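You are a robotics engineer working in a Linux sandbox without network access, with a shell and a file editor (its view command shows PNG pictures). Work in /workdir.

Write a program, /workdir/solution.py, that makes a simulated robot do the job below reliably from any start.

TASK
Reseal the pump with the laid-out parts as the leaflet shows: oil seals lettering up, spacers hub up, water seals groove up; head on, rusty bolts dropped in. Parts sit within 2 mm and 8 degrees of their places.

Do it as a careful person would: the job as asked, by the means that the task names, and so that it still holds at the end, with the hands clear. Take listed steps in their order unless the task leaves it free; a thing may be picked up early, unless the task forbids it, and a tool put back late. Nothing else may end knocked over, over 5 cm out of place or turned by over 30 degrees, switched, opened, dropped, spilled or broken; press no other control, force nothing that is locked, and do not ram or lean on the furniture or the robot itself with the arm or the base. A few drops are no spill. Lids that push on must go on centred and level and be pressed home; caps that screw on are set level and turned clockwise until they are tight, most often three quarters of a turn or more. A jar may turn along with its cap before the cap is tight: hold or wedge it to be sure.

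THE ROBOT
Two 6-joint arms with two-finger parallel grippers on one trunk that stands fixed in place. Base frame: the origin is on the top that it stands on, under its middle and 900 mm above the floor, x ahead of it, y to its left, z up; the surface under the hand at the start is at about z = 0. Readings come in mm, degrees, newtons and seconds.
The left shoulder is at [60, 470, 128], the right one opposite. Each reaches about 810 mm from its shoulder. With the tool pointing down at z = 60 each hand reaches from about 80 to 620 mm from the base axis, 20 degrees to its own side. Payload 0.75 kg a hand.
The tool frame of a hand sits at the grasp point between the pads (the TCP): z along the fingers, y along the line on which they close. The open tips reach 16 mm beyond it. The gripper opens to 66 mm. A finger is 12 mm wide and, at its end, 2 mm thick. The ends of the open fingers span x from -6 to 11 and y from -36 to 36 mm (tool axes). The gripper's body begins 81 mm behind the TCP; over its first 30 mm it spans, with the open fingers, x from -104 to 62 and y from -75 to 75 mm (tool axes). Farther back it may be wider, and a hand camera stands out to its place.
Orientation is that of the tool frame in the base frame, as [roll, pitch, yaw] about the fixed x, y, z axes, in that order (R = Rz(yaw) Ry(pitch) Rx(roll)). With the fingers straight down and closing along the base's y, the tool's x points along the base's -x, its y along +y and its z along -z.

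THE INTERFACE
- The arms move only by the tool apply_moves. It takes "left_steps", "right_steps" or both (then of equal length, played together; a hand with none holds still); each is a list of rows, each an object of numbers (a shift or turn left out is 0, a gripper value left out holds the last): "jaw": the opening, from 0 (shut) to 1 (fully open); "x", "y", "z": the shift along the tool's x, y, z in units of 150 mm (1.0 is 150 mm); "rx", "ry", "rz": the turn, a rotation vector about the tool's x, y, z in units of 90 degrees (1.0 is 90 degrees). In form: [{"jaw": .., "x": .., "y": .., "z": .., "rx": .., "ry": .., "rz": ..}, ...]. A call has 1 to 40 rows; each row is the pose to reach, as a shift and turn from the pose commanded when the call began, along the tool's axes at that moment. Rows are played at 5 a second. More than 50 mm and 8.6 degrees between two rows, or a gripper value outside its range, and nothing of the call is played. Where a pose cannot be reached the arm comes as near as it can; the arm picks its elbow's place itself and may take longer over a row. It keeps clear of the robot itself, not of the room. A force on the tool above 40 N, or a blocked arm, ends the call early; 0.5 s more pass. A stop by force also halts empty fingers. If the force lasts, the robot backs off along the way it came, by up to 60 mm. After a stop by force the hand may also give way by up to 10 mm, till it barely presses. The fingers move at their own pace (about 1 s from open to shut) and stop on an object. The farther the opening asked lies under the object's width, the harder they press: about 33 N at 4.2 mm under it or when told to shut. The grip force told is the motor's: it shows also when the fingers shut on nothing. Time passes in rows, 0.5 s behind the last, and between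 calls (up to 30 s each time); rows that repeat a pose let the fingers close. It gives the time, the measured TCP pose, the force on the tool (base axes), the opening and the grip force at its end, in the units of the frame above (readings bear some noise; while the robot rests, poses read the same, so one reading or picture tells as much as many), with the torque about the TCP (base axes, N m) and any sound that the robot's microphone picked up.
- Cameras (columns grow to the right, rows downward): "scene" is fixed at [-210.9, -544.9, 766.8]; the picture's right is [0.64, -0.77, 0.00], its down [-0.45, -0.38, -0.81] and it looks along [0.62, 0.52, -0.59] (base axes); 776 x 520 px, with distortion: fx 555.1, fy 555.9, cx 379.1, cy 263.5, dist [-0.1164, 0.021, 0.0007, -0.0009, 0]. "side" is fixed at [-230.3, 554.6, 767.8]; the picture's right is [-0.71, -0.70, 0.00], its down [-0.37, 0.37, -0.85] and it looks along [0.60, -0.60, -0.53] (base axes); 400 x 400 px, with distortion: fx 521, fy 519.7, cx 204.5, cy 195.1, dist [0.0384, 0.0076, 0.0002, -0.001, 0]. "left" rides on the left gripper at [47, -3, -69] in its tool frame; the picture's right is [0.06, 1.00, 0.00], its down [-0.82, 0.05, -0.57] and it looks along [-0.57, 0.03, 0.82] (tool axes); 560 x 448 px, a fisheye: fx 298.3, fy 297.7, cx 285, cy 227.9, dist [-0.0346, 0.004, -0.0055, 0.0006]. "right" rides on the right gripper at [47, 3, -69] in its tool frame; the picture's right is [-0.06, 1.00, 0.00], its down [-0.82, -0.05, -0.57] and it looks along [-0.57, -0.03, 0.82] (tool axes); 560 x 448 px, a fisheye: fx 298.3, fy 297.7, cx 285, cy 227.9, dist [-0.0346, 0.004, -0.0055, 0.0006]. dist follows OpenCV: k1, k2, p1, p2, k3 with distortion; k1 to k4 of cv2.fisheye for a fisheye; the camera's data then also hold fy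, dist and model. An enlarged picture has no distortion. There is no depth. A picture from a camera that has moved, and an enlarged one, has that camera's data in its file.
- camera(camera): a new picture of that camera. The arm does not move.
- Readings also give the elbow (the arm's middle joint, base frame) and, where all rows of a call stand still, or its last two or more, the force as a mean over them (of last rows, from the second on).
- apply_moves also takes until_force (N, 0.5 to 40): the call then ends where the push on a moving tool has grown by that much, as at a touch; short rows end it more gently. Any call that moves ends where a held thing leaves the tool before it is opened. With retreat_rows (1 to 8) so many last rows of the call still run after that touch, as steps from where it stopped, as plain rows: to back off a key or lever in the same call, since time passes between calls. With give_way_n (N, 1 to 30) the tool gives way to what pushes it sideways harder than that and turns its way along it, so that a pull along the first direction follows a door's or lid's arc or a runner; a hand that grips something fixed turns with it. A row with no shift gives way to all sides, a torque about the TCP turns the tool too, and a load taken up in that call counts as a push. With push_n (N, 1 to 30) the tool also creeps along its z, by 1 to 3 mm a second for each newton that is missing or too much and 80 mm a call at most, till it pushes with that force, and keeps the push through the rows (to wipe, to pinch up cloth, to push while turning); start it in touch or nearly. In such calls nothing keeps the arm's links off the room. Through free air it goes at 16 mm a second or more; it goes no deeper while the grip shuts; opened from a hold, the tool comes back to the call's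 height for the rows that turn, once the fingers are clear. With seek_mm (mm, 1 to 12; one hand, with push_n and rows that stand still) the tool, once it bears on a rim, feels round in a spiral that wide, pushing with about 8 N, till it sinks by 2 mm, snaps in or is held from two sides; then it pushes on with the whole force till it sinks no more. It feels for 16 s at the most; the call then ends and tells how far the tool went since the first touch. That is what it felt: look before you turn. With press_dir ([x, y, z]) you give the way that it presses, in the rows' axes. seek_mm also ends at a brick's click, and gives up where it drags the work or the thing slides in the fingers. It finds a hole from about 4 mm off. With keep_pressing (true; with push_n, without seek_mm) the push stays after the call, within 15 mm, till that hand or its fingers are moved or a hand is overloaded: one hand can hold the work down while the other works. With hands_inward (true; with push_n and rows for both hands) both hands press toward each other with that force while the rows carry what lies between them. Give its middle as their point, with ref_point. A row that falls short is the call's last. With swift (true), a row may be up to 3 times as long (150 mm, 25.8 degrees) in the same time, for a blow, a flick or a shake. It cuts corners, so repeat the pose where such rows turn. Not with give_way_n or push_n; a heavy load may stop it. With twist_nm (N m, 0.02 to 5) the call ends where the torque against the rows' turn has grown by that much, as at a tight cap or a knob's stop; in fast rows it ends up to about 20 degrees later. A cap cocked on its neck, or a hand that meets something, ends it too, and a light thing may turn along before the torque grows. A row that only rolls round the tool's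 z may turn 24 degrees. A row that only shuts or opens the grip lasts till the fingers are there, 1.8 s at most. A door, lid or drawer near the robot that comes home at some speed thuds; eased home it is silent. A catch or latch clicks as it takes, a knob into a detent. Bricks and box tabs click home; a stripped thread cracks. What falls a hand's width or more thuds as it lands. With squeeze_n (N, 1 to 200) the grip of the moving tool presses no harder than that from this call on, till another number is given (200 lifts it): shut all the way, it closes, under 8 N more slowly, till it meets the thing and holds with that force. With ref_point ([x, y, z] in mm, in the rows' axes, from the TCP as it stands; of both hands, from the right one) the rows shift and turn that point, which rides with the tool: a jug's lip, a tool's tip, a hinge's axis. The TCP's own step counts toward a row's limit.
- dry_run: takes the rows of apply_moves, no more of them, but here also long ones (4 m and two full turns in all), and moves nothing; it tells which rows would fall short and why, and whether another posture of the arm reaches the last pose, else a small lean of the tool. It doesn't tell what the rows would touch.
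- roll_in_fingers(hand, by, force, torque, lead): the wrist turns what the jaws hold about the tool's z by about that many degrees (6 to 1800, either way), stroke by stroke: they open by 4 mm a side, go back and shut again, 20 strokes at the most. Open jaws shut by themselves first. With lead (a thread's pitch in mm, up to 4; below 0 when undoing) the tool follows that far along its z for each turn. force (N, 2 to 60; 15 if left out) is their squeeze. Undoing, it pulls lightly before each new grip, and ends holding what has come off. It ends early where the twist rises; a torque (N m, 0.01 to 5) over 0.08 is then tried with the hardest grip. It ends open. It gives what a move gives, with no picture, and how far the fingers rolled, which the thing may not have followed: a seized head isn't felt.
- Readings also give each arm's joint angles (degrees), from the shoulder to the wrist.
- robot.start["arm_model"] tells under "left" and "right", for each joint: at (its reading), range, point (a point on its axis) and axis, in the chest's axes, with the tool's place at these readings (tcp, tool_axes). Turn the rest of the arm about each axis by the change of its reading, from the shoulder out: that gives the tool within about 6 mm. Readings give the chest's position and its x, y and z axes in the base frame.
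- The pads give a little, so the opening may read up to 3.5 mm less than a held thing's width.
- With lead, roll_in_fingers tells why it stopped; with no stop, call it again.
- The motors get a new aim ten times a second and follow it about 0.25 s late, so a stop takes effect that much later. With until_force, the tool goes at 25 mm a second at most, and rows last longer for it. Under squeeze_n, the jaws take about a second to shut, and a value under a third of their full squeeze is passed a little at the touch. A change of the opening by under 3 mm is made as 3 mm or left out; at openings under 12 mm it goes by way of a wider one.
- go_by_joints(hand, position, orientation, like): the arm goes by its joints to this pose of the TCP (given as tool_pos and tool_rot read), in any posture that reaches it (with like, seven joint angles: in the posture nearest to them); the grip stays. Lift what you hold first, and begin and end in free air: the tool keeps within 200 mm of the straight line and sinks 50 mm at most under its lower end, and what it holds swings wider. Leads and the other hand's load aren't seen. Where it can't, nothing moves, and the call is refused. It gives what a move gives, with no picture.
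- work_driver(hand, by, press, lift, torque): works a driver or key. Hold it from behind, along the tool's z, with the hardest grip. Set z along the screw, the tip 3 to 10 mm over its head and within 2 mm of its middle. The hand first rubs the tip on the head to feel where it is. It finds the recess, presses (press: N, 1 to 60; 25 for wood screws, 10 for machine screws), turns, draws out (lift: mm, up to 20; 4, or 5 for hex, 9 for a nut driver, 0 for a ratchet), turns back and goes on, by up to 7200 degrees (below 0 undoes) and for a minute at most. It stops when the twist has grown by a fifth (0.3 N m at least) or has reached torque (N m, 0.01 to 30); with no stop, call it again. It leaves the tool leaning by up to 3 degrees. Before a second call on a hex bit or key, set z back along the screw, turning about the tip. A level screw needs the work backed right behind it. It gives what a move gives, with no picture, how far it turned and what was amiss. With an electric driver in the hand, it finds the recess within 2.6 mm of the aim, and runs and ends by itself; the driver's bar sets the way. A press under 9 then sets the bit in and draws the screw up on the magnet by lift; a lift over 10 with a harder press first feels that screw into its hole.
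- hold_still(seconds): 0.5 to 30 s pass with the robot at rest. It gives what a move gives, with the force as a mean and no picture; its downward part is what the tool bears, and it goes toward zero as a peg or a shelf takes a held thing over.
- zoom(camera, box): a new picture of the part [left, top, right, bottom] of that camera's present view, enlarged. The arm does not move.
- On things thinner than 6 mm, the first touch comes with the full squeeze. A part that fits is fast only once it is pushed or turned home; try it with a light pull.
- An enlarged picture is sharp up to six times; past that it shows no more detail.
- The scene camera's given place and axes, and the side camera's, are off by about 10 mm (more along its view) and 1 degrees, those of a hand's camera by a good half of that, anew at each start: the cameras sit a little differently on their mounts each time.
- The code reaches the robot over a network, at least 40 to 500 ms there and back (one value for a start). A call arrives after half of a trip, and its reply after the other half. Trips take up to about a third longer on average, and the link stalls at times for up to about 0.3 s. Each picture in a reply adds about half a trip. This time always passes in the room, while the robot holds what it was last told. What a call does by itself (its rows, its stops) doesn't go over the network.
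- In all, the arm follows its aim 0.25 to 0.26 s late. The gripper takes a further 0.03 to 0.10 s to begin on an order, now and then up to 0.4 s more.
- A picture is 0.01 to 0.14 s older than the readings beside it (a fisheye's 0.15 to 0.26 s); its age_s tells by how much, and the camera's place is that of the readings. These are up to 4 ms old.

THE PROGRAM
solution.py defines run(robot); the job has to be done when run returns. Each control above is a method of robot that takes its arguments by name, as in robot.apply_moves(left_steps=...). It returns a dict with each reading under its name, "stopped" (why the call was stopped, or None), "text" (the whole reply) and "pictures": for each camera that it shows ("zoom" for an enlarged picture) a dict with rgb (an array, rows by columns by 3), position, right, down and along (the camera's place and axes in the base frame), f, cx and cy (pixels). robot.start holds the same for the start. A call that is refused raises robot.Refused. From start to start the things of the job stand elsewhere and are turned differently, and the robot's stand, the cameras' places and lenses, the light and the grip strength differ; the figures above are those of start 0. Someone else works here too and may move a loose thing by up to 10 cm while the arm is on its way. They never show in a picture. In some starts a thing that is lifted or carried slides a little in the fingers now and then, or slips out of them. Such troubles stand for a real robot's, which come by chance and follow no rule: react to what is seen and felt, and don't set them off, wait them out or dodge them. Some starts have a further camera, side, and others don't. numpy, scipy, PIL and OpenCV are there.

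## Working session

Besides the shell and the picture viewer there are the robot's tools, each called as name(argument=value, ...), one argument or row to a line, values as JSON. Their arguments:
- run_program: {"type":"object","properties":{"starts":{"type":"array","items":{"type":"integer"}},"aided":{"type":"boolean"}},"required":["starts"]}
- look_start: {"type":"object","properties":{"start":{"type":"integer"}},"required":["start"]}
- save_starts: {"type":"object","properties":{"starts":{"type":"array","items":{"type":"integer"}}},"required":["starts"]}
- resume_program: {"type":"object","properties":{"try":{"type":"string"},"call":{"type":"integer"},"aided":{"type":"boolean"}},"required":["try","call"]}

Start 0 reads:
time: 0.0
left_tool_pos: [336.0, 106.0, 244.5]
left_tool_rot: [179.3, -0.6, 179.7]
left_ft_force: [-0.9, 0.0, -0.4]
left_wrist_torque: [-0.04, -0.03, -0.03]
left_gripper_width: 66.0
left_gripper_force: 0.1
left_joint angles: [52.8, 21.6, 0.0, 57.1, 0.1, 102.3, 52.4]
left_elbow: [159.7, 338.0, 384.9]
right_tool_pos: [312.3, -163.5, 245.2]
right_tool_rot: [-179.3, -0.6, -179.7]
right_ft_force: [0.2, -0.4, -0.7]
right_wrist_torque: [0.01, -0.03, -0.01]
right_gripper_width: 66.0
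right_gripper_force: 0.1
right_joint angles: [50.5, 8.2, 0.0, 76.4, 0.1, 96.4, 50.2]
right_elbow: [124.0, -392.0, 417.2]
chest position: [0.0, -0.2, 128.0]
chest axes: [[1.0, -0.0002, 0.0], [0.0002, 1.0, 0.0], [0.0, 0.0, 1.0]]
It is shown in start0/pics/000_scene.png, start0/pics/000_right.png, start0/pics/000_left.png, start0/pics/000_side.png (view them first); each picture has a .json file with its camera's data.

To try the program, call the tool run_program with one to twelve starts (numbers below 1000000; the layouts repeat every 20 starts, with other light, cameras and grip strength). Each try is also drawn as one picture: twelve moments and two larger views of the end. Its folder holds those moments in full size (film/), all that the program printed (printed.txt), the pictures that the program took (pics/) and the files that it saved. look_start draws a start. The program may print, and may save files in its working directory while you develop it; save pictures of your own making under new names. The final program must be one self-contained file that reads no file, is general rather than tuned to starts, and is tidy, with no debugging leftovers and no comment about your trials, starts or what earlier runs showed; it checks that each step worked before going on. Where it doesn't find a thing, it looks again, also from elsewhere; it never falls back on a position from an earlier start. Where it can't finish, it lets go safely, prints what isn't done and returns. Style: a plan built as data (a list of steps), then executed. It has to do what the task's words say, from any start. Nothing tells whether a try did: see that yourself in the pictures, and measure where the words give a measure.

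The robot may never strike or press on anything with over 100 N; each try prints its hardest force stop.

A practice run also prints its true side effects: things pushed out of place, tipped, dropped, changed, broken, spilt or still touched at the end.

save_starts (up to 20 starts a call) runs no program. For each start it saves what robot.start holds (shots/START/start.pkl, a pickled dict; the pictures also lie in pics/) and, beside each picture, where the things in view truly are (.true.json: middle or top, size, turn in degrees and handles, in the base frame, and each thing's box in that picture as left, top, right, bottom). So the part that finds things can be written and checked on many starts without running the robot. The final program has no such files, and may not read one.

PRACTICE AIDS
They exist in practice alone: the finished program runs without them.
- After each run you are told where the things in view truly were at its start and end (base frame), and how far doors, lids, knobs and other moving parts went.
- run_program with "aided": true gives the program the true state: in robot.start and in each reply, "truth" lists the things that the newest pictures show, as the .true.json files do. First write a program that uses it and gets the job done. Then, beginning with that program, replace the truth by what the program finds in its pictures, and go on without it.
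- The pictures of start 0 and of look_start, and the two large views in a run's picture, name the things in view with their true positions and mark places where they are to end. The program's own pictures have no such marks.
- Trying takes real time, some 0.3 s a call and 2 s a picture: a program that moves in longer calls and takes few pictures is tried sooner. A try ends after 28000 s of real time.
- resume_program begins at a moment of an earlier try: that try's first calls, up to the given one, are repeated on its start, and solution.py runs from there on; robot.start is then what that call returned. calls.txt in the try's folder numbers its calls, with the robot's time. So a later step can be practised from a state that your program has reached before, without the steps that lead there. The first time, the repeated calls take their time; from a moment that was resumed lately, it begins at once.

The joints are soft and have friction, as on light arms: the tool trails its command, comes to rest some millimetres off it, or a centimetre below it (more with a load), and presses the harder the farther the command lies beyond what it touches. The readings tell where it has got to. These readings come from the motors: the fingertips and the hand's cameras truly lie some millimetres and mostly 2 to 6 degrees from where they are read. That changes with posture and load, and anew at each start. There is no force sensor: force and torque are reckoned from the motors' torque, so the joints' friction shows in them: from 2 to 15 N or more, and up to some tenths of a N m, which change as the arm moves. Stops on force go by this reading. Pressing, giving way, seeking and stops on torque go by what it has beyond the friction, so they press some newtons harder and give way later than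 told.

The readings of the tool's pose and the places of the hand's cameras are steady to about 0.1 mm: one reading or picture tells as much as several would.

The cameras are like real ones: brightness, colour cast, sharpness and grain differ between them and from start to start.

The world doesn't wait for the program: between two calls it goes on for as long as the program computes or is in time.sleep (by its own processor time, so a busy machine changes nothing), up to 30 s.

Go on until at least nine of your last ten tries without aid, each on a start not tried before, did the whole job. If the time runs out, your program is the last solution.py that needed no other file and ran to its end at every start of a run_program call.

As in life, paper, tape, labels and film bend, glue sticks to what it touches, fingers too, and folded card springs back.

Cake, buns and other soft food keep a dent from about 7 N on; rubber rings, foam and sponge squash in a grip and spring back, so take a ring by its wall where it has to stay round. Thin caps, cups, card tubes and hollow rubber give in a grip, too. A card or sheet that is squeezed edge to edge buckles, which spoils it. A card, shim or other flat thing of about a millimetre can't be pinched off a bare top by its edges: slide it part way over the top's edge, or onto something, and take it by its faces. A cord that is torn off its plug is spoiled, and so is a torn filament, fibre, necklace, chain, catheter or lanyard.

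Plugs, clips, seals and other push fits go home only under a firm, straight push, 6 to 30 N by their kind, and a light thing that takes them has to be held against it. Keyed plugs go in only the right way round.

```bash
cd /workdir; ls -laR . | head -60; nproc; free -g; python3 -c "import cv2, scipy, numpy; print(cv2.__version__, scipy.__version__, numpy.__version__)"; pip list 2>/dev/null
```

```text
.:
total 16
drwxr-xr-x  4 agent agent 4096 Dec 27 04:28 .
drwxr-xr-x 22 root  root  4096 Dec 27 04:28 ..
drwxr-xr-x  2 agent agent 4096 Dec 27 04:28 pics
drwxr-xr-x  3 agent agent 4096 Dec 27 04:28 start0

./pics:
total 8
drwxr-xr-x 2 agent agent 4096 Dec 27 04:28 .
drwxr-xr-x 4 agent agent 4096 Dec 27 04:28 ..

./start0:
total 12
drwxr-xr-x 3 agent agent 4096 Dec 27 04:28 .
drwxr-xr-x 4 agent agent 4096 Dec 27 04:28 ..
drwxr-xr-x 2 agent agent 4096 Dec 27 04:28 pics

./start0/pics:
total 1572
drwxr-xr-x 2 agent agent   4096 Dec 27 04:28 .
drwxr-xr-x 3 agent agent   4096 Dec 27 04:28 ..
-rw-r--r-- 1 agent agent    271 Jan  1  1970 000_left.json
-rw-r--r-- 1 agent agent 382462 Jan  1  1970 000_left.png
-rw-r--r-- 1 agent agent    273 Jan  1  1970 000_right.json
-rw-r--r-- 1 agent agent 365094 Jan  1  1970 000_right.png
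-rw-r--r-- 1 agent agent    273 Jan  1  1970 000_scene.json
-rw-r--r-- 1 agent agent 565009 Jan  1  1970 000_scene.png
-rw-r--r-- 1 agent agent    272 Jan  1  1970 000_side.json
-rw-r--r-- 1 agent agent 264121 Jan  1  1970 000_side.png
2
               total        used        free      shared  buff/cache   available
Mem:               3           0           3           0           0           3
Swap:              0           0           0
4.12.0 1.16.1 2.3.5
```

View /workdir/start0/pics/000_scene.png

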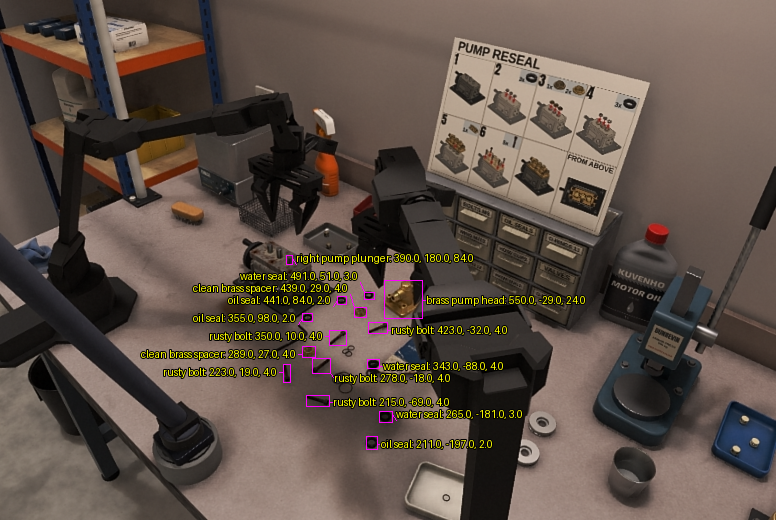

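View /workdir/start0/pics/000_right.png

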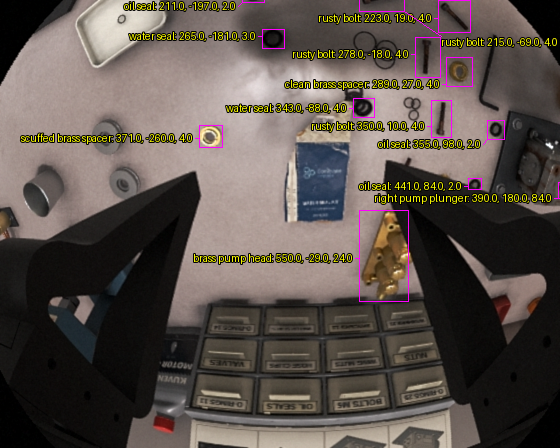

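View /workdir/start0/pics/000_left.png

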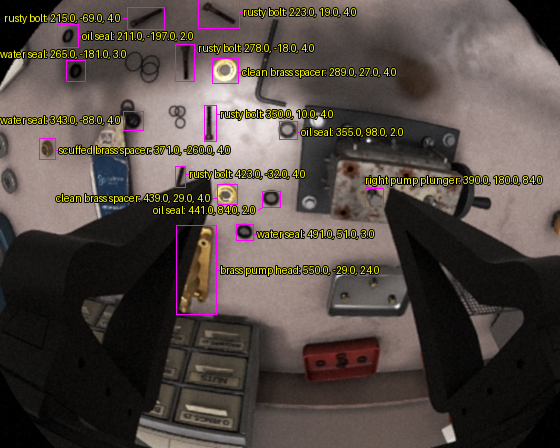

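View /workdir/start0/pics/000_side.png

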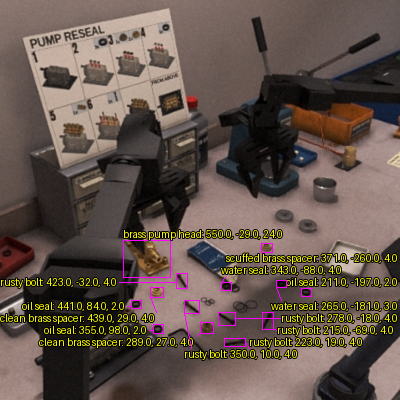

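save_starts(
  starts=[0,1,2,3,4,5,6,7,8,9,10,11,12,13,14,15,16,17,18,19],
)

```text
shots/0: start.pkl, pics/000_scene.true.json, pics/000_right.true.json, pics/000_left.true.json, pics/000_side.true.json
shots/1: start.pkl, pics/000_scene.true.json, pics/000_right.true.json, pics/000_left.true.json, pics/000_side.true.json
shots/2: start.pkl, pics/000_scene.true.json, pics/000_right.true.json, pics/000_left.true.json, pics/000_side.true.json
shots/3: start.pkl, pics/000_scene.true.json, pics/000_right.true.json, pics/000_left.true.json, pics/000_side.true.json
shots/4: start.pkl, pics/000_scene.true.json, pics/000_right.true.json, pics/000_left.true.json, pics/000_side.true.json
shots/5: start.pkl, pics/000_scene.true.json, pics/000_right.true.json, pics/000_left.true.json, pics/000_side.true.json
shots/6: start.pkl, pics/000_scene.true.json, pics/000_right.true.json, pics/000_left.true.json, pics/000_side.true.json
shots/7: start.pkl, pics/000_scene.true.json, pics/000_right.true.json, pics/000_left.true.json, pics/000_side.true.json
shots/8: start.pkl, pics/000_scene.true.json, pics/000_right.true.json, pics/000_left.true.json, pics/000_side.true.json
shots/9: start.pkl, pics/000_scene.true.json, pics/000_right.true.json, pics/000_left.true.json, pics/000_side.true.json
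shots/10: start.pkl, pics/000_scene.true.json, pics/000_right.true.json, pics/000_left.true.json, pics/000_side.true.json
shots/11: start.pkl, pics/000_scene.true.json, pics/000_right.true.json, pics/000_left.true.json, pics/000_side.true.json
shots/12: start.pkl, pics/000_scene.true.json, pics/000_right.true.json, pics/000_left.true.json, pics/000_side.true.json
shots/13: start.pkl, pics/000_scene.true.json, pics/000_right.true.json, pics/000_left.true.json, pics/000_side.true.json
shots/14: start.pkl, pics/000_scene.true.json, pics/000_right.true.json, pics/000_left.true.json, pics/000_side.true.json
shots/15: start.pkl, pics/000_scene.true.json, pics/000_right.true.json, pics/000_left.true.json, pics/000_side.true.json
shots/16: start.pkl, pics/000_scene.true.json, pics/000_right.true.json, pics/000_left.true.json, pics/000_side.true.json
shots/17: start.pkl, pics/000_scene.true.json, pics/000_right.true.json, pics/000_left.true.json, pics/000_side.true.json
shots/18: start.pkl, pics/000_scene.true.json, pics/000_right.true.json, pics/000_left.true.json, pics/000_side.true.json
shots/19: start.pkl, pics/000_scene.true.json, pics/000_right.true.json, pics/000_left.true.json, pics/000_side.true.json
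```

```bash
cd /workdir; cat start0/pics/*.json; ls shots shots/0 shots/0/pics; cat shots/0/pics/*scene.true.json; which gcc g++ cc; python3 --version; python3 -c "
import pkgutil; print([m.name for m in pkgutil.iter_modules() if not m.name.startswith('_')])"
```

```text
{"position": [290.2, 102.2, 313.7], "right": [-0.0537, 0.9985, 0.0127], "down": [0.8227, 0.0371, 0.5673], "along": [0.5659, 0.0409, -0.8235], "f": 298.3, "cx": 285.0, "cy": 227.9, "fy": 297.7, "dist": [-0.0346, 0.004, -0.0055, 0.0006], "model": "fisheye", "age_s": 0.169}{"position": [265.6, -160.0, 314.4], "right": [0.0556, 0.9984, -0.013], "down": [0.8223, -0.0383, 0.5678], "along": [0.5664, -0.0423, -0.8231], "f": 298.3, "cx": 285.0, "cy": 227.9, "fy": 297.7, "dist": [-0.0346, 0.004, -0.0055, 0.0006], "model": "fisheye", "age_s": 0.198}{"position": [-210.9, -544.9, 766.8], "right": [0.6392, -0.7691, 0.0], "down": [-0.453, -0.3764, -0.8082], "along": [0.6215, 0.5165, -0.589], "f": 555.1, "cx": 379.1, "cy": 263.5, "fy": 555.9, "dist": [-0.1164, 0.021, 0.0007, -0.0009, 0], "model": "radial", "age_s": 0.048}{"position": [-230.3, 554.6, 767.8], "right": [-0.7114, -0.7028, 0.0], "down": [-0.3701, 0.3747, -0.85], "along": [0.5974, -0.6048, -0.5267], "f": 521.0, "cx": 204.5, "cy": 195.1, "fy": 519.7, "dist": [0.0384, 0.0076, 0.0002, -0.001, 0], "model": "radial", "age_s": 0.031}shots:
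0
1
10
11
12
13
14
15
16
17
18
19
2
3
4
5
6
7
8
9

shots/0:
pics
start.pkl

shots/0/pics:
000_left.json
000_left.png
000_left.true.json
000_right.json
000_right.png
000_right.true.json
000_scene.json
000_scene.png
000_scene.true.json
000_side.json
000_side.png
000_side.true.json
{"time_s": 0.0, "things": [{"name": "oil seal", "centre": [211.0, -197.0, 2.0], "size": [20.0, 20.0, 5.0], "yaw": 63.0, "tilt": 0, "foot_top_z": [0.0, 5.0], "box": [366, 436, 377, 449]}, {"name": "oil seal", "centre": [441.0, 84.0, 2.0], "size": [20.0, 20.0, 5.0], "yaw": 178.0, "tilt": 0, "foot_top_z": [0.0, 5.0], "box": [337, 296, 346, 304]}, {"name": "oil seal", "centre": [355.0, 98.0, 2.0], "size": [20.0, 20.0, 5.0], "yaw": 126.0, "tilt": 0, "foot_top_z": [0.0, 5.0], "box": [302, 313, 312, 321]}, {"name": "clean brass spacer", "centre": [289.0, 27.0, 4.0], "size": [26.0, 26.0, 8.0], "yaw": -12.0, "tilt": 0, "foot_top_z": [0.0, 9.0], "box": [302, 346, 315, 357]}, {"name": "clean brass spacer", "centre": [439.0, 29.0, 4.0], "size": [26.0, 26.0, 8.0], "yaw": 81.0, "tilt": 0, "foot_top_z": [0.0, 9.0], "box": [354, 307, 366, 317]}, {"name": "scuffed brass spacer", "centre": [371.0, -260.0, 4.0], "size": [26.0, 26.0, 8.0], "yaw": -100.0, "tilt": 0, "foot_top_z": [0.0, 9.0]}, {"name": "water seal", "centre": [343.0, -88.0, 4.0], "size": [21.0, 21.0, 5.0], "yaw": -48.0, "tilt": 11, "foot_top_z": [0.0, 9.0], "box": [367, 359, 379, 368]}, {"name": "water seal", "centre": [491.0, 51.0, 3.0], "size": [21.0, 21.0, 5.0], "yaw": 167.0, "tilt": 0, "foot_top_z": [0.0, 5.0], "box": [364, 292, 374, 299]}, {"name": "water seal", "centre": [265.0, -181.0, 3.0], "size": [21.0, 21.0, 5.0], "yaw": -9.0, "tilt": 0, "foot_top_z": [0.0, 5.0], "box": [379, 411, 392, 422]}, {"name": "brass pump head", "centre": [550.0, -29.0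, 24.0], "size": [132.0, 58.0, 48.0], "yaw": -9.0, "tilt": 0, "foot_top_z": [0.0, 48.0], "box": [384, 280, 422, 318]}, {"name": "rusty bolt", "centre": [423.0, -32.0, 4.0], "size": [10.0, 10.0, 40.0], "yaw": -19.0, "tilt": 87, "foot_top_z": [-2.0, 10.0], "box": [368, 322, 387, 333]}, {"name": "rusty bolt", "centre": [350.0, 10.0, 4.0], "size": [10.0, 10.0, 40.0], "yaw": 0.0, "tilt": 87, "foot_top_z": [-2.0, 10.0], "box": [329, 330, 346, 345]}, {"name": "rusty bolt", "centre": [278.0, -18.0, 4.0], "size": [10.0, 10.0, 40.0], "yaw": -179.0, "tilt": 87, "foot_top_z": [-2.0, 10.0], "box": [312, 358, 330, 373]}, {"name": "rusty bolt", "centre": [223.0, 19.0, 4.0], "size": [10.0, 10.0, 40.0], "yaw": -124.0, "tilt": 87, "foot_top_z": [-2.0, 10.0], "box": [283, 364, 290, 382]}, {"name": "rusty bolt", "centre": [215.0, -69.0, 4.0], "size": [10.0, 10.0, 40.0], "yaw": -72.0, "tilt": 87, "foot_top_z": [-2.0, 10.0], "box": [306, 395, 329, 406]}, {"name": "right pump plunger", "centre": [390.0, 180.0, 84.0], "moves": "slides", "axis": [0.0, 0.0, 1.0], "now": -3.5, "shut_open": [-4.0, 4.0], "box": [286, 255, 292, 264]}]}Python 3.13.15
['cv2', 'robot_link', 'abc', 'antigravity', 'argparse', 'ast', 'asyncio', 'base64', 'bdb', 'bisect', 'bz2', 'cProfile', 'calendar', 'cmd', 'code', 'codecs', 'codeop', 'collections', 'colorsys', 'compileall', 'concurrent', 'configparser', 'contextlib', 'contextvars', 'copy', 'copyreg', 'csv', 'ctypes', 'curses', 'dataclasses', 'datetime', 'dbm', 'decimal', 'difflib', 'dis', 'doctest', 'email', 'encodings', 'ensurepip', 'enum', 'filecmp', 'fileinput', 'fnmatch', 'fractions', 'ftplib', 'functools', 'genericpath', 'getopt', 'getpass', 'gettext', 'glob', 'graphlib', 'gzip', 'hashlib', 'heapq', 'hmac', 'html', 'http', 'idlelib', 'imaplib', 'importlib', 'inspect',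 'io', 'ipaddress', 'json', 'keyword', 'linecache', 'locale', 'logging', 'lzma', 'mailbox', 'mimetypes', 'modulefinder', 'multiprocessing', 'netrc', 'ntpath', 'nturl2path', 'numbers', 'opcode', 'operator', 'optparse', 'os', 'pathlib', 'pdb', 'pickle', 'pickletools', 'pkgutil', 'platform', 'plistlib', 'poplib', 'posixpath', 'pprint', 'profile', 'pstats', 'pty', 'py_compile', 'pyclbr', 'pydoc', 'pydoc_data', 'queue', 'quopri', 'random', 're', 'reprlib', 'rlcompleter', 'runpy', 'sched', 'secrets', 'selectors', 'shelve', 'shlex', 'shutil', 'signal', 'site', 'smtplib', 'socket', 'socketserver', 'sqlite3', 'sre_compile', 'sre_constants', 'sre_parse', 'ssl', 'stat', 'statistics', 'string', 'stringprep', 'struct', 'subprocess', 'symtable', 'sysconfig', 'tabnanny', 'tarfile', 'tempfile', 'test', 'textwrap', 'this', 'threading', 'timeit', 'tkinter', 'token', 'tokenize', 'tomllib', 'trace', 'traceback', 'tracemalloc', 'tty', 'turtle', 'turtledemo', 'types', 'typing', 'unittest', 'urllib', 'uuid', 'venv', 'warnings', 'wave', 'weakref', 'webbrowser', 'wsgiref', 'xml', 'xmlrpc', 'zipapp', 'zipfile', 'zipimport', 'zoneinfo', 'array', 'binascii', 'cmath', 'fcntl', 'grp', 'math', 'mmap', 'pyexpat', 'readline', 'resource', 'select', 'syslog', 'termios', 'unicodedata', 'xxlimited', 'xxlimited_35', 'xxsubtype', 'zlib', 'OpenGL', 'PIL', 'absl', 'etils', 'fsspec', 'glfw', 'importlib_resources', 'mujoco', 'numpy', 'scipy', 'typing_extensions', 'zipp']which: no gcc in (/usr/local/sbin:/usr/local/bin:/usr/sbin:/usr/bin:/sbin:/bin)
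which: no g++ in (/usr/local/sbin:/usr/local/bin:/usr/sbin:/usr/bin:/sbin:/bin)
which: no cc in (/usr/local/sbin:/usr/local/bin:/usr/sbin:/usr/bin:/sbin:/bin)
```

```bash
cd /workdir; cat > /tmp/a.py <<'E'
import pickle, json, numpy as np
s=pickle.load(open('shots/0/start.pkl','rb'))
for k,v in s.items():
    if k=='pictures':
        for c,p in v.items(): print(c,{a:(b.shape if a=='rgb' else b) for a,b in p.items()})
    else: print(k, v)
for i in range(20):
    T={}
    for c in ['scene','left','right','side']:
        try: t=json.load(open(f'shots/{i}/pics/000_{c}.true.json'))
        except: continue
        for th in t['things']:
            T[(th['name'],tuple(th['centre']))]=th
    s=pickle.load(open(f'shots/{i}/start.pkl','rb'))
    print(i, list(s['pictures']), s['left_tool_pos'], s['right_tool_pos'])
    if i<4:
      for k,th in sorted(T.items()):
        print('   ',{a:b for a,b in th.items() if a!='box'})
E
python3 /tmp/a.py
```

```text
stopped None
text time: 0.0
left_tool_pos: [336.0, 106.0, 244.5]
left_tool_rot: [179.3, -0.6, 179.7]
left_ft_force: [-0.9, 0.0, -0.4]
left_wrist_torque: [-0.04, -0.03, -0.03]
left_gripper_width: 66.0
left_gripper_force: 0.1
left_joint angles: [52.8, 21.6, 0.0, 57.1, 0.1, 102.3, 52.4]
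left_elbow: [159.7, 338.0, 384.9]
right_tool_pos: [312.3, -163.5, 245.2]
right_tool_rot: [-179.3, -0.6, -179.7]
right_ft_force: [0.2, -0.4, -0.7]
right_wrist_torque: [0.01, -0.03, -0.01]
right_gripper_width: 66.0
right_gripper_force: 0.1
right_joint angles: [50.5, 8.2, 0.0, 76.4, 0.1, 96.4, 50.2]
right_elbow: [124.0, -392.0, 417.2]
chest position: [0.0, -0.2, 128.0]
chest axes: [[1.0, -0.0002, 0.0], [0.0002, 1.0, 0.0], [0.0, 0.0, 1.0]]
time 0.0
left_tool_pos [336.0, 106.0, 244.5]
left_tool_rot [179.3, -0.6, 179.7]
left_ft_force [-0.9, 0.0, -0.4]
left_wrist_torque [-0.04, -0.03, -0.03]
left_gripper_width 66.0
left_gripper_force 0.1
left_joint angles [52.8, 21.6, 0.0, 57.1, 0.1, 102.3, 52.4]
left_elbow [159.7, 338.0, 384.9]
right_tool_pos [312.3, -163.5, 245.2]
right_tool_rot [-179.3, -0.6, -179.7]
right_ft_force [0.2, -0.4, -0.7]
right_wrist_torque [0.01, -0.03, -0.01]
right_gripper_width 66.0
right_gripper_force 0.1
right_joint angles [50.5, 8.2, 0.0, 76.4, 0.1, 96.4, 50.2]
right_elbow [124.0, -392.0, 417.2]
chest position [0.0, -0.2, 128.0]
chest axes [[1.0, -0.0002, 0.0], [0.0002, 1.0, 0.0], [0.0, 0.0, 1.0]]
scene {'position': array([-210.9, -544.9,  766.8]), 'right': array([ 0.6392, -0.7691,  0.    ]), 'down': array([-0.453 , -0.3764, -0.8082]), 'along': array([ 0.6215,  0.5165, -0.589 ]), 'f': 555.1, 'cx': 379.1, 'cy': 263.5, 'fy': 555.9, 'dist': array([-0.1164,  0.021 ,  0.0007, -0.0009,  0.    ]), 'model': 'radial', 'age_s': 0.048, 'rgb': (520, 776, 3)}
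right {'position': array([ 265.6, -160. ,  314.4]), 'right': array([ 0.0556,  0.9984, -0.013 ]), 'down': array([ 0.8223, -0.0383,  0.5678]), 'along': array([ 0.5664, -0.0423, -0.8231]), 'f': 298.3, 'cx': 285.0, 'cy': 227.9, 'fy': 297.7, 'dist': array([-0.0346,  0.004 , -0.0055,  0.0006]), 'model': 'fisheye', 'age_s': 0.198, 'rgb': (448, 560, 3)}
left {'position': array([290.2, 102.2, 313.7]), 'right': array([-0.0537,  0.9985,  0.0127]), 'down': array([0.8227, 0.0371, 0.5673]), 'along': array([ 0.5659,  0.0409, -0.8235]), 'f': 298.3, 'cx': 285.0, 'cy': 227.9, 'fy': 297.7, 'dist': array([-0.0346,  0.004 , -0.0055,  0.0006]), 'model': 'fisheye', 'age_s': 0.169, 'rgb': (448, 560, 3)}
side {'position': array([-230.3,  554.6,  767.8]), 'right': array([-0.7114, -0.7028,  0.    ]), 'down': array([-0.3701,  0.3747, -0.85  ]), 'along': array([ 0.5974, -0.6048, -0.5267]), 'f': 521.0, 'cx': 204.5, 'cy': 195.1, 'fy': 519.7, 'dist': array([ 0.0384,  0.0076,  0.0002, -0.001 ,  0.    ]), 'model': 'radial', 'age_s': 0.031, 'rgb': (400, 400, 3)}
arm_model {'left': {'at': [52.79, 21.59, 0.0, 57.08, 0.1, 102.33, 52.43], 'range': [[-175.0, 175.0], [-104.0, 70.0], [0.0, 0.0], [2.0, 178.0], [-175.0, 175.0], [-105.0, 126.0], [-175.0, 175.0]], 'point': [[60.0, 470.0, -48.0], [60.0, 470.0, 0.0], [60.0, 470.0, 0.0], [160.3, 338.0, 257.1], [278.9, 181.8, 296.4], [338.2, 103.7, 316.0], [336.9, 105.1, 211.3]], 'axis': [[0.0, 0.0, -1.0], [0.7964, 0.6048, 0.0], [0.0, 0.0, 0.0], [0.7964, 0.6048, 0.0], [-0.593, 0.7809, -0.1965], [0.7966, 0.6045, -0.0017], [0.012, -0.0129, 0.9998]], 'slides': [False, False, False, False, False, False, False], 'tcp': [335.8, 106.3, 116.3], 'tool_axes': [[-0.9999, 0.0057, 0.0112], [0.0059, 0.9999, 0.0128], [-0.0112, 0.0129, -0.9999]]}, 'right': {'at': [50.52, 8.15, 0.0, 76.42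, 0.07, 96.37, 50.21], 'range': [[-175.0, 175.0], [-104.0, 70.0], [0.0, 0.0], [2.0, 178.0], [-175.0, 175.0], [-105.0, 126.0], [-175.0, 175.0]], 'point': [[60.0, -470.0, -48.0], [60.0, -470.0, 0.0], [60.0, -470.0, 0.0], [124.5, -391.7, 288.6], [251.1, -238.0, 307.5], [314.4, -161.2, 316.9], [313.2, -162.4, 212.2]], 'axis': [[0.0, 0.0, 1.0], [-0.7718, 0.6358, 0.0], [0.0, 0.0, 0.0], [-0.7718, 0.6358, 0.0], [0.633, 0.7684, 0.0946], [-0.7719, 0.6357, 0.0012], [-0.0114, -0.0119, -0.9999]], 'slides': [False, False, False, False, False, False, False], 'tcp': [312.2, -163.5, 117.2], 'tool_axes': [[-0.9999, -0.0046, 0.0107], [-0.0047, 0.9999, -0.0118], [-0.0106, -0.0119, -0.9999]]}}
0 ['scene', 'right', 'left', 'side'] [336.0, 106.0, 244.5] [312.3, -163.5, 245.2]
    {'name': 'brass pump head', 'centre': [550.0, -29.0, 24.0], 'size': [132.0, 58.0, 48.0], 'yaw': -9.0, 'tilt': 0, 'foot_top_z': [0.0, 48.0]}
    {'name': 'clean brass spacer', 'centre': [289.0, 27.0, 4.0], 'size': [26.0, 26.0, 8.0], 'yaw': -12.0, 'tilt': 0, 'foot_top_z': [0.0, 9.0]}
    {'name': 'clean brass spacer', 'centre': [439.0, 29.0, 4.0], 'size': [26.0, 26.0, 8.0], 'yaw': 81.0, 'tilt': 0, 'foot_top_z': [0.0, 9.0]}
    {'name': 'oil seal', 'centre': [211.0, -197.0, 2.0], 'size': [20.0, 20.0, 5.0], 'yaw': 63.0, 'tilt': 0, 'foot_top_z': [0.0, 5.0]}
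    {'name': 'oil seal', 'centre': [355.0, 98.0, 2.0], 'size': [20.0, 20.0, 5.0], 'yaw': 126.0, 'tilt': 0, 'foot_top_z': [0.0, 5.0]}
    {'name': 'oil seal', 'centre': [441.0, 84.0, 2.0], 'size': [20.0, 20.0, 5.0], 'yaw': 178.0, 'tilt': 0, 'foot_top_z': [0.0, 5.0]}
    {'name': 'right pump plunger', 'centre': [390.0, 180.0, 84.0], 'moves': 'slides', 'axis': [0.0, 0.0, 1.0], 'now': -3.5, 'shut_open': [-4.0, 4.0]}
    {'name': 'rusty bolt', 'centre': [215.0, -69.0, 4.0], 'size': [10.0, 10.0, 40.0], 'yaw': -72.0, 'tilt': 87, 'foot_top_z': [-2.0, 10.0]}
    {'name': 'rusty bolt', 'centre': [223.0, 19.0, 4.0], 'size': [10.0, 10.0, 40.0], 'yaw': -124.0, 'tilt': 87, 'foot_top_z': [-2.0, 10.0]}
    {'name': 'rusty bolt', 'centre': [278.0, -18.0, 4.0], 'size': [10.0, 10.0, 40.0], 'yaw': -179.0, 'tilt': 87, 'foot_top_z': [-2.0, 10.0]}
    {'name': 'rusty bolt', 'centre': [350.0, 10.0, 4.0], 'size': [10.0, 10.0, 40.0], 'yaw': 0.0, 'tilt': 87, 'foot_top_z': [-2.0, 10.0]}
    {'name': 'rusty bolt', 'centre': [423.0, -32.0, 4.0], 'size': [10.0, 10.0, 40.0], 'yaw': -19.0, 'tilt': 87, 'foot_top_z': [-2.0, 10.0]}
    {'name': 'scuffed brass spacer', 'centre': [371.0, -260.0, 4.0], 'size': [26.0, 26.0, 8.0], 'yaw': -100.0, 'tilt': 0, 'foot_top_z': [0.0, 9.0]}
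    {'name': 'water seal', 'centre': [265.0, -181.0, 3.0], 'size': [21.0, 21.0, 5.0], 'yaw': -9.0, 'tilt': 0, 'foot_top_z': [0.0, 5.0]}
    {'name': 'water seal', 'centre': [343.0, -88.0, 4.0], 'size': [21.0, 21.0, 5.0], 'yaw': -48.0, 'tilt': 11, 'foot_top_z': [0.0, 9.0]}
    {'name': 'water seal', 'centre': [491.0, 51.0, 3.0], 'size': [21.0, 21.0, 5.0], 'yaw': 167.0, 'tilt': 0, 'foot_top_z': [0.0, 5.0]}
1 ['scene', 'right', 'left', 'side'] [329.8, 124.4, 244.2] [337.9, -101.5, 244.6]
    {'name': 'brass pump head', 'centre': [561.0, 75.0, 24.0], 'size': [132.0, 58.0, 48.0], 'yaw': 42.0, 'tilt': 0, 'foot_top_z': [0.0, 48.0]}
    {'name': 'clean brass spacer', 'centre': [452.0, 40.0, 4.0], 'size': [26.0, 26.0, 8.0], 'yaw': 134.0, 'tilt': 0, 'foot_top_z': [0.0, 9.0]}
    {'name': 'clean brass spacer', 'centre': [543.0, -61.0, 4.0], 'size': [26.0, 26.0, 8.0], 'yaw': -45.0, 'tilt': 0, 'foot_top_z': [0.0, 9.0]}
    {'name': 'oil seal', 'centre': [276.0, -209.0, 2.0], 'size': [20.0, 20.0, 5.0], 'yaw': 106.0, 'tilt': 0, 'foot_top_z': [0.0, 5.0]}
    {'name': 'oil seal', 'centre': [318.0, -80.0, 4.0], 'size': [20.0, 20.0, 5.0], 'yaw': 34.0, 'tilt': 7, 'foot_top_z': [0.0, 8.0]}
    {'name': 'oil seal', 'centre': [324.0, -214.0, 2.0], 'size': [20.0, 20.0, 5.0], 'yaw': -2.0, 'tilt': 0, 'foot_top_z': [0.0, 5.0]}
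    {'name': 'right pump plunger', 'centre': [390.0, 180.0, 84.0], 'moves': 'slides', 'axis': [0.0, 0.0, 1.0], 'now': -3.5, 'shut_open': [-4.0, 4.0]}
    {'name': 'rusty bolt', 'centre': [227.0, 15.0, 4.0], 'size': [10.0, 10.0, 40.0], 'yaw': -86.0, 'tilt': 87, 'foot_top_z': [-2.0, 10.0]}
    {'name': 'rusty bolt', 'centre': [285.0, -20.0, 4.0], 'size': [10.0, 10.0, 40.0], 'yaw': -172.0, 'tilt': 87, 'foot_top_z': [-2.0, 10.0]}
    {'name': 'rusty bolt', 'centre': [319.0, -133.0, 4.0], 'size': [10.0, 10.0, 40.0], 'yaw': -80.0, 'tilt': 87, 'foot_top_z': [-2.0, 10.0]}
    {'name': 'rusty bolt', 'centre': [322.0, 21.0, 4.0], 'size': [10.0, 10.0, 40.0], 'yaw': -4.0, 'tilt': 87, 'foot_top_z': [-2.0, 10.0]}
    {'name': 'rusty bolt', 'centre': [475.0, -30.0, 4.0], 'size': [10.0, 10.0, 40.0], 'yaw': 13.0, 'tilt': 87, 'foot_top_z': [-2.0, 10.0]}
    {'name': 'scuffed brass spacer', 'centre': [463.0, -279.0, 4.0], 'size': [26.0, 26.0, 8.0], 'yaw': 82.0, 'tilt': 0, 'foot_top_z': [0.0, 9.0]}
    {'name': 'water seal', 'centre': [217.0, 67.0, 3.0], 'size': [21.0, 21.0, 5.0], 'yaw': -147.0, 'tilt': 0, 'foot_top_z': [0.0, 5.0]}
    {'name': 'water seal', 'centre': [365.0, 61.0, 3.0], 'size': [21.0, 21.0, 5.0], 'yaw': -22.0, 'tilt': 0, 'foot_top_z': [0.0, 5.0]}
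    {'name': 'water seal', 'centre': [390.0, -218.0, 3.0], 'size': [21.0, 21.0, 5.0], 'yaw': 125.0, 'tilt': 0, 'foot_top_z': [0.0, 5.0]}
2 ['scene', 'right', 'left', 'side'] [347.5, 60.0, 243.5] [308.5, -171.2, 245.8]
    {'name': 'brass pump head', 'centre': [544.0, -20.0, 24.0], 'size': [132.0, 58.0, 48.0], 'yaw': -31.0, 'tilt': 0, 'foot_top_z': [0.0, 48.0]}
    {'name': 'clean brass spacer', 'centre': [393.0, -234.0, 4.0], 'size': [26.0, 26.0, 8.0], 'yaw': -95.0, 'tilt': 0, 'foot_top_z': [0.0, 9.0]}
    {'name': 'clean brass spacer', 'centre': [407.0, 60.0, 4.0], 'size': [26.0, 26.0, 8.0], 'yaw': 178.0, 'tilt': 0, 'foot_top_z': [0.0, 9.0]}
    {'name': 'oil seal', 'centre': [224.0, -145.0, 2.0], 'size': [20.0, 20.0, 5.0], 'yaw': 34.0, 'tilt': 0, 'foot_top_z': [0.0, 5.0]}
    {'name': 'oil seal', 'centre': [329.0, -233.0, 2.0], 'size': [20.0, 20.0, 5.0], 'yaw': -99.0, 'tilt': 0, 'foot_top_z': [0.0, 5.0]}
    {'name': 'oil seal', 'centre': [358.0, -76.0, 4.0], 'size': [20.0, 20.0, 5.0], 'yaw': 111.0, 'tilt': 11, 'foot_top_z': [-1.0, 9.0]}
    {'name': 'right pump plunger', 'centre': [390.0, 180.0, 84.0], 'moves': 'slides', 'axis': [0.0, 0.0, 1.0], 'now': -3.5, 'shut_open': [-4.0, 4.0]}
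    {'name': 'rusty bolt', 'centre': [221.0, -60.0, 4.0], 'size': [10.0, 10.0, 40.0], 'yaw': -89.0, 'tilt': 87, 'foot_top_z': [-2.0, 10.0]}
    {'name': 'rusty bolt', 'centre': [230.0, 16.0, 4.0], 'size': [10.0, 10.0, 40.0], 'yaw': -96.0, 'tilt': 87, 'foot_top_z': [-2.0, 10.0]}
    {'name': 'rusty bolt', 'centre': [286.0, 24.0, 4.0], 'size': [10.0, 10.0, 40.0], 'yaw': 158.0, 'tilt': 87, 'foot_top_z': [-2.0, 10.0]}
    {'name': 'rusty bolt', 'centre': [405.0, -74.0, 4.0], 'size': [10.0, 10.0, 40.0], 'yaw': 22.0, 'tilt': 87, 'foot_top_z': [-2.0, 10.0]}
    {'name': 'rusty bolt', 'centre': [426.0, -1.0, 4.0], 'size': [10.0, 10.0, 40.0], 'yaw': -31.0, 'tilt': 87, 'foot_top_z': [-2.0, 10.0]}
    {'name': 'scuffed brass spacer', 'centre': [296.0, -141.0, 4.0], 'size': [26.0, 26.0, 8.0], 'yaw': 29.0, 'tilt': 0, 'foot_top_z': [0.0, 9.0]}
    {'name': 'water seal', 'centre': [226.0, -193.0, 3.0], 'size': [21.0, 21.0, 5.0], 'yaw': 178.0, 'tilt': 0, 'foot_top_z': [0.0, 5.0]}
    {'name': 'water seal', 'centre': [363.0, 59.0, 3.0], 'size': [21.0, 21.0, 5.0], 'yaw': -125.0, 'tilt': 0, 'foot_top_z': [0.0, 5.0]}
    {'name': 'water seal', 'centre': [457.0, 82.0, 3.0], 'size': [21.0, 21.0, 5.0], 'yaw': -98.0, 'tilt': 0, 'foot_top_z': [0.0, 5.0]}
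3 ['scene', 'right', 'left', 'side'] [344.2, 73.7, 243.9] [259.2, -126.8, 293.0]
    {'name': 'brass pump head', 'centre': [482.0, 50.0, 24.0], 'size': [132.0, 58.0, 48.0], 'yaw': 30.0, 'tilt': 0, 'foot_top_z': [0.0, 48.0]}
    {'name': 'clean brass spacer', 'centre': [456.0, -284.0, 4.0], 'size': [26.0, 26.0, 8.0], 'yaw': -76.0, 'tilt': 0, 'foot_top_z': [0.0, 9.0]}
    {'name': 'clean brass spacer', 'centre': [538.0, -102.0, 4.0], 'size': [26.0, 26.0, 8.0], 'yaw': 89.0, 'tilt': 0, 'foot_top_z': [0.0, 9.0]}
    {'name': 'oil seal', 'centre': [214.0, 89.0, 2.0], 'size': [20.0, 20.0, 5.0], 'yaw': -62.0, 'tilt': 0, 'foot_top_z': [0.0, 5.0]}
    {'name': 'oil seal', 'centre': [220.0, -160.0, 2.0], 'size': [20.0, 20.0, 5.0], 'yaw': 7.0, 'tilt': 0, 'foot_top_z': [0.0, 5.0]}
    {'name': 'oil seal', 'centre': [325.0, -45.0, 3.0], 'size': [20.0, 20.0, 5.0], 'yaw': 65.0, 'tilt': 5, 'foot_top_z': [0.0, 7.0]}
    {'name': 'right pump plunger', 'centre': [390.0, 180.0, 84.0], 'moves': 'slides', 'axis': [0.0, 0.0, 1.0], 'now': -3.5, 'shut_open': [-4.0, 4.0]}
    {'name': 'rusty bolt', 'centre': [211.0, -37.0, 4.0], 'size': [10.0, 10.0, 40.0], 'yaw': -93.0, 'tilt': 87, 'foot_top_z': [-2.0, 10.0]}
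    {'name': 'rusty bolt', 'centre': [219.0, 20.0, 4.0], 'size': [10.0, 10.0, 40.0], 'yaw': -90.0, 'tilt': 87, 'foot_top_z': [-2.0, 10.0]}
    {'name': 'rusty bolt', 'centre': [281.0, -3.0, 4.0], 'size': [10.0, 10.0, 40.0], 'yaw': 165.0, 'tilt': 87, 'foot_top_z': [-2.0, 10.0]}
    {'name': 'rusty bolt', 'centre': [374.0, 16.0, 4.0], 'size': [10.0, 10.0, 40.0], 'yaw': -17.0, 'tilt': 87, 'foot_top_z': [-2.0, 10.0]}
    {'name': 'rusty bolt', 'centre': [410.0, -44.0, 4.0], 'size': [10.0, 10.0, 40.0], 'yaw': 8.0, 'tilt': 87, 'foot_top_z': [-2.0, 10.0]}
    {'name': 'scuffed brass spacer', 'centre': [292.0, -221.0, 4.0], 'size': [26.0, 26.0, 8.0], 'yaw': -155.0, 'tilt': 0, 'foot_top_z': [0.0, 9.0]}
    {'name': 'water seal', 'centre': [287.0, -157.0, 3.0], 'size': [21.0, 21.0, 5.0], 'yaw': -109.0, 'tilt': 0, 'foot_top_z': [0.0, 5.0]}
    {'name': 'water seal', 'centre': [377.0, 61.0, 3.0], 'size': [21.0, 21.0, 5.0], 'yaw': 144.0, 'tilt': 0, 'foot_top_z': [0.0, 5.0]}
    {'name': 'water seal', 'centre': [464.0, -224.0, 3.0], 'size': [21.0, 21.0, 5.0], 'yaw': 48.0, 'tilt': 0, 'foot_top_z': [0.0, 5.0]}
4 ['scene', 'right', 'left', 'side'] [268.1, 107.0, 295.7] [336.7, -104.4, 244.1]
5 ['scene', 'right', 'left', 'side'] [321.0, 145.8, 244.4] [323.4, -140.7, 244.7]
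6 ['scene', 'right', 'left', 'side'] [311.0, 167.3, 245.0] [329.6, -125.5, 244.4]
7 ['scene', 'right', 'left', 'side'] [340.7, 90.2, 244.0] [324.1, -138.7, 244.9]
8 ['scene', 'right', 'left', 'side'] [274.3, 223.3, 305.2] [288.3, -15.9, 243.7]
9 ['scene', 'right', 'left', 'side'] [280.3, 216.3, 301.0] [278.3, -75.9, 285.9]
10 ['scene', 'right', 'left', 'side'] [333.4, 114.9, 244.2] [310.2, -167.9, 245.3]
11 ['scene', 'right', 'left', 'side'] [314.4, 160.3, 244.9] [350.2, -49.2, 243.8]
12 ['scene', 'right', 'left', 'side'] [309.8, 169.9, 245.2] [337.3, -102.8, 244.0]
13 ['scene', 'right', 'left', 'side'] [306.6, 175.0, 245.4] [316.1, -155.7, 275.2]
14 ['scene', 'right', 'left', 'side'] [388.9, 313.6, 246.1] [346.0, -71.5, 243.5]
15 ['scene', 'right', 'left', 'side'] [329.3, 125.7, 244.2] [260.1, -124.5, 293.1]
16 ['scene', 'right', 'left', 'side'] [311.0, 166.8, 245.3] [345.4, -74.3, 243.6]
17 ['scene', 'right', 'left', 'side'] [313.0, 163.7, 273.7] [342.0, -87.8, 244.3]
18 ['scene', 'right', 'left', 'side'] [309.0, 171.2, 245.3] [339.4, -95.0, 244.3]
19 ['scene', 'right', 'left', 'side'] [300.9, 185.2, 245.2] [278.8, -74.0, 272.7]
```

```bash
cd /workdir; cat > /tmp/a.py <<'E'
import pickle, json, numpy as np
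for i in range(20):
    T={}
    for c in ['scene','left','right','side']:
        try: t=json.load(open(f'shots/{i}/pics/000_{c}.true.json'))
        except: continue
        for th in t['things']:
            T[(th['name'],tuple(th['centre']))]=th
    s=pickle.load(open(f'shots/{i}/start.pkl','rb'))
    ab={'brass pump head':'H','clean brass spacer':'C','scuffed brass spacer':'S','oil seal':'O','water seal':'W','rusty bolt':'B'}
    print(i,' '.join(f"{ab.get(k[0],k[0])}({k[1][0]:.0f},{k[1][1]:.0f}"+(f",y{th['yaw']:.0f}" if k[0] in('brass pump head','rusty bolt') else '')+(f",t{th['tilt']}" if th.get('tilt',0) not in(0,87) else '')+")" for k,th in sorted(T.items())))
import cv2
ims=[cv2.imread(f'shots/{i}/pics/000_scene.png') for i in (0,1,2,3)]
cv2.imwrite('/tmp/m.png',np.vstack([np.hstack(ims[:2]),np.hstack(ims[2:])]))
E
python3 /tmp/a.py
```

```text
0 H(550,-29,y-9) C(289,27) C(439,29) O(211,-197) O(355,98) O(441,84) right pump plunger(390,180) B(215,-69,y-72) B(223,19,y-124) B(278,-18,y-179) B(350,10,y0) B(423,-32,y-19) S(371,-260) W(265,-181) W(343,-88,t11) W(491,51)
1 H(561,75,y42) C(452,40) C(543,-61) O(276,-209) O(318,-80,t7) O(324,-214) right pump plunger(390,180) B(227,15,y-86) B(285,-20,y-172) B(319,-133,y-80) B(322,21,y-4) B(475,-30,y13) S(463,-279) W(217,67) W(365,61) W(390,-218)
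2 H(544,-20,y-31) C(393,-234) C(407,60) O(224,-145) O(329,-233) O(358,-76,t11) right pump plunger(390,180) B(221,-60,y-89) B(230,16,y-96) B(286,24,y158) B(405,-74,y22) B(426,-1,y-31) S(296,-141) W(226,-193) W(363,59) W(457,82)
3 H(482,50,y30) C(456,-284) C(538,-102) O(214,89) O(220,-160) O(325,-45,t5) right pump plunger(390,180) B(211,-37,y-93) B(219,20,y-90) B(281,-3,y165) B(374,16,y-17) B(410,-44,y8) S(292,-221) W(287,-157) W(377,61) W(464,-224)
4 H(490,40,y0) C(410,-167) C(458,103) O(306,-132) O(503,139) O(526,-23) B(219,59,y-100) B(227,-28,y-90) B(275,31,y-175) B(385,88,y13) B(443,-18,y-9) S(300,70) torn carton flap(364,-76) W(235,-158) W(267,-81) W(344,131)
5 H(541,-42,y173) C(373,57) C(422,19) O(223,-130) O(263,-54,t7) O(266,28) right pump plunger(390,180) B(221,10,y-88) B(230,-50,y-90) B(271,-9,y-176) B(338,18,y4) B(429,-68,y16) S(480,-241) W(312,-159) W(412,-232) W(524,95)
6 H(548,14,y-80) C(223,-142) C(267,96) middle pump plunger(390,210) O(223,1,t10) O(298,-168) O(379,84) B(300,7,y-90) B(340,-141,y-86) B(386,-72,y168) B(434,-11,y-2) B(452,-62,y20) S(413,28) W(226,-46) W(239,-292) W(461,64)
7 H(543,47,y80) C(247,-211) C(403,-4) O(306,-250) O(427,-263) O(455,58) right pump plunger(390,180) B(228,-53,y-85) B(242,10,y-94) B(293,-22,y-166) B(307,35,y-10) B(476,-52,y22) S(367,62) W(302,-72,t6) W(471,7) W(538,-92)
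8 H(509,113,y2) C(268,127) C(401,112) large o-ring(269,14) O(399,-120) O(471,186) O(554,6) B(219,115,y-93) B(222,24,y-100) B(270,90,y180) B(329,116,y-2) B(494,25,y12) S(561,195) W(264,55,t5) W(311,-42) W(344,-104)
9 H(561,59,y-170) C(246,-146) C(387,73) middle pump plunger(390,210) O(384,26) O(445,28) O(460,74) B(213,11,y-94) B(223,-56,y-92) B(274,2,y-175) B(330,12,y20) B(407,-44,y-24) S(337,-195) W(237,-213) W(281,94) W(497,-225)
10 H(527,-82,y-2) C(329,-3) C(427,-85) middle pump plunger(390,160) O(273,-170) O(329,-211) O(478,38) B(221,-144,y-75) B(222,-35,y-93) B(280,-48,y178) B(375,39,y-2) B(389,-128,y-8) S(416,-9) W(216,33) W(237,-273) W(387,-261)
11 H(562,4,y79) C(447,23) C(468,77) middle pump plunger(390,210) O(288,89) O(354,-275) O(453,-220) B(220,23,y-69) B(225,-73,y-82) B(284,28,y178) B(370,24,y4) B(472,-80,y7) S(431,-26) W(304,-181) W(351,-25,t3) W(382,74)
12 H(518,149,y105) C(397,175) C(481,-129) O(265,-184) O(346,-165) O(429,63) right pump plunger(390,280) B(215,57,y-68) B(219,116,y-68) B(299,123,y-179) B(354,130,y-1) B(478,23,y-4) S(304,-112) W(221,-11) W(271,85) W(278,189)
13 H(554,87,y64) C(270,4,t6) C(293,-144) O(339,-121) O(394,20) O(567,-71) right pump plunger(390,230) B(218,8,y-104) B(231,69,y-98) B(302,54,y175) B(361,59,y-1) B(458,34,y-26) S(441,106) W(229,-156) W(378,-243) W(379,123)
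14 H(543,186,y-174) C(414,129) C(533,-103) middle pump plunger(390,310) O(261,-119) O(375,43) O(411,182) B(217,47,y-66) B(227,120,y-96) B(271,123,y179) B(480,107,y17) B(510,36,y25) S(561,-17) W(223,-29) W(275,-162) W(533,112)
15 H(534,11,y-4) C(245,-161) C(288,-80,t7) O(223,-113) O(395,8) O(523,-62) right pump plunger(390,180) B(212,4,y-97) B(260,22,y-87) B(276,-22,y-178) B(310,20,y-3) B(396,-32,y5) S(388,69) W(347,-79,t10) W(479,94) W(539,78)
16 H(567,-40,y170) C(342,-73,t6) C(424,70) middle pump plunger(390,210) O(217,-161) O(437,-51) O(513,76) B(221,-52,y-94) B(240,20,y-75) B(305,19,y-178) B(368,11,y4) B(435,-15,y1) S(333,-248) W(268,-159) W(369,80) W(474,89)
17 H(564,78,y115) C(211,-69) C(343,125) O(274,46) O(301,-231) O(387,-24) right pump plunger(390,230) B(225,68,y-102) B(229,10,y-80) B(283,83,y172) B(348,63,y4) B(467,31,y-23) S(400,106) W(253,141) W(418,42) W(476,-164)
18 H(569,146,y-1) C(297,-120) C(373,-234) O(218,-76) O(442,-188) O(457,3,t6) right pump plunger(390,230) B(210,62,y-89) B(216,6,y-71) B(289,63,y165) B(347,70,y-23) B(422,66,y-7) S(345,116) W(284,14) W(441,143) W(557,0)
19 H(554,92,y-4) C(266,-52,t6) C(479,15) middle pump plunger(390,210) O(206,-165) O(364,57) O(503,-239) B(221,16,y-91) B(222,-86,y-75) B(274,-10,y168) B(315,25,y8) B(418,-9,y13) S(431,71) W(298,87) W(305,-172) W(318,-221)
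```

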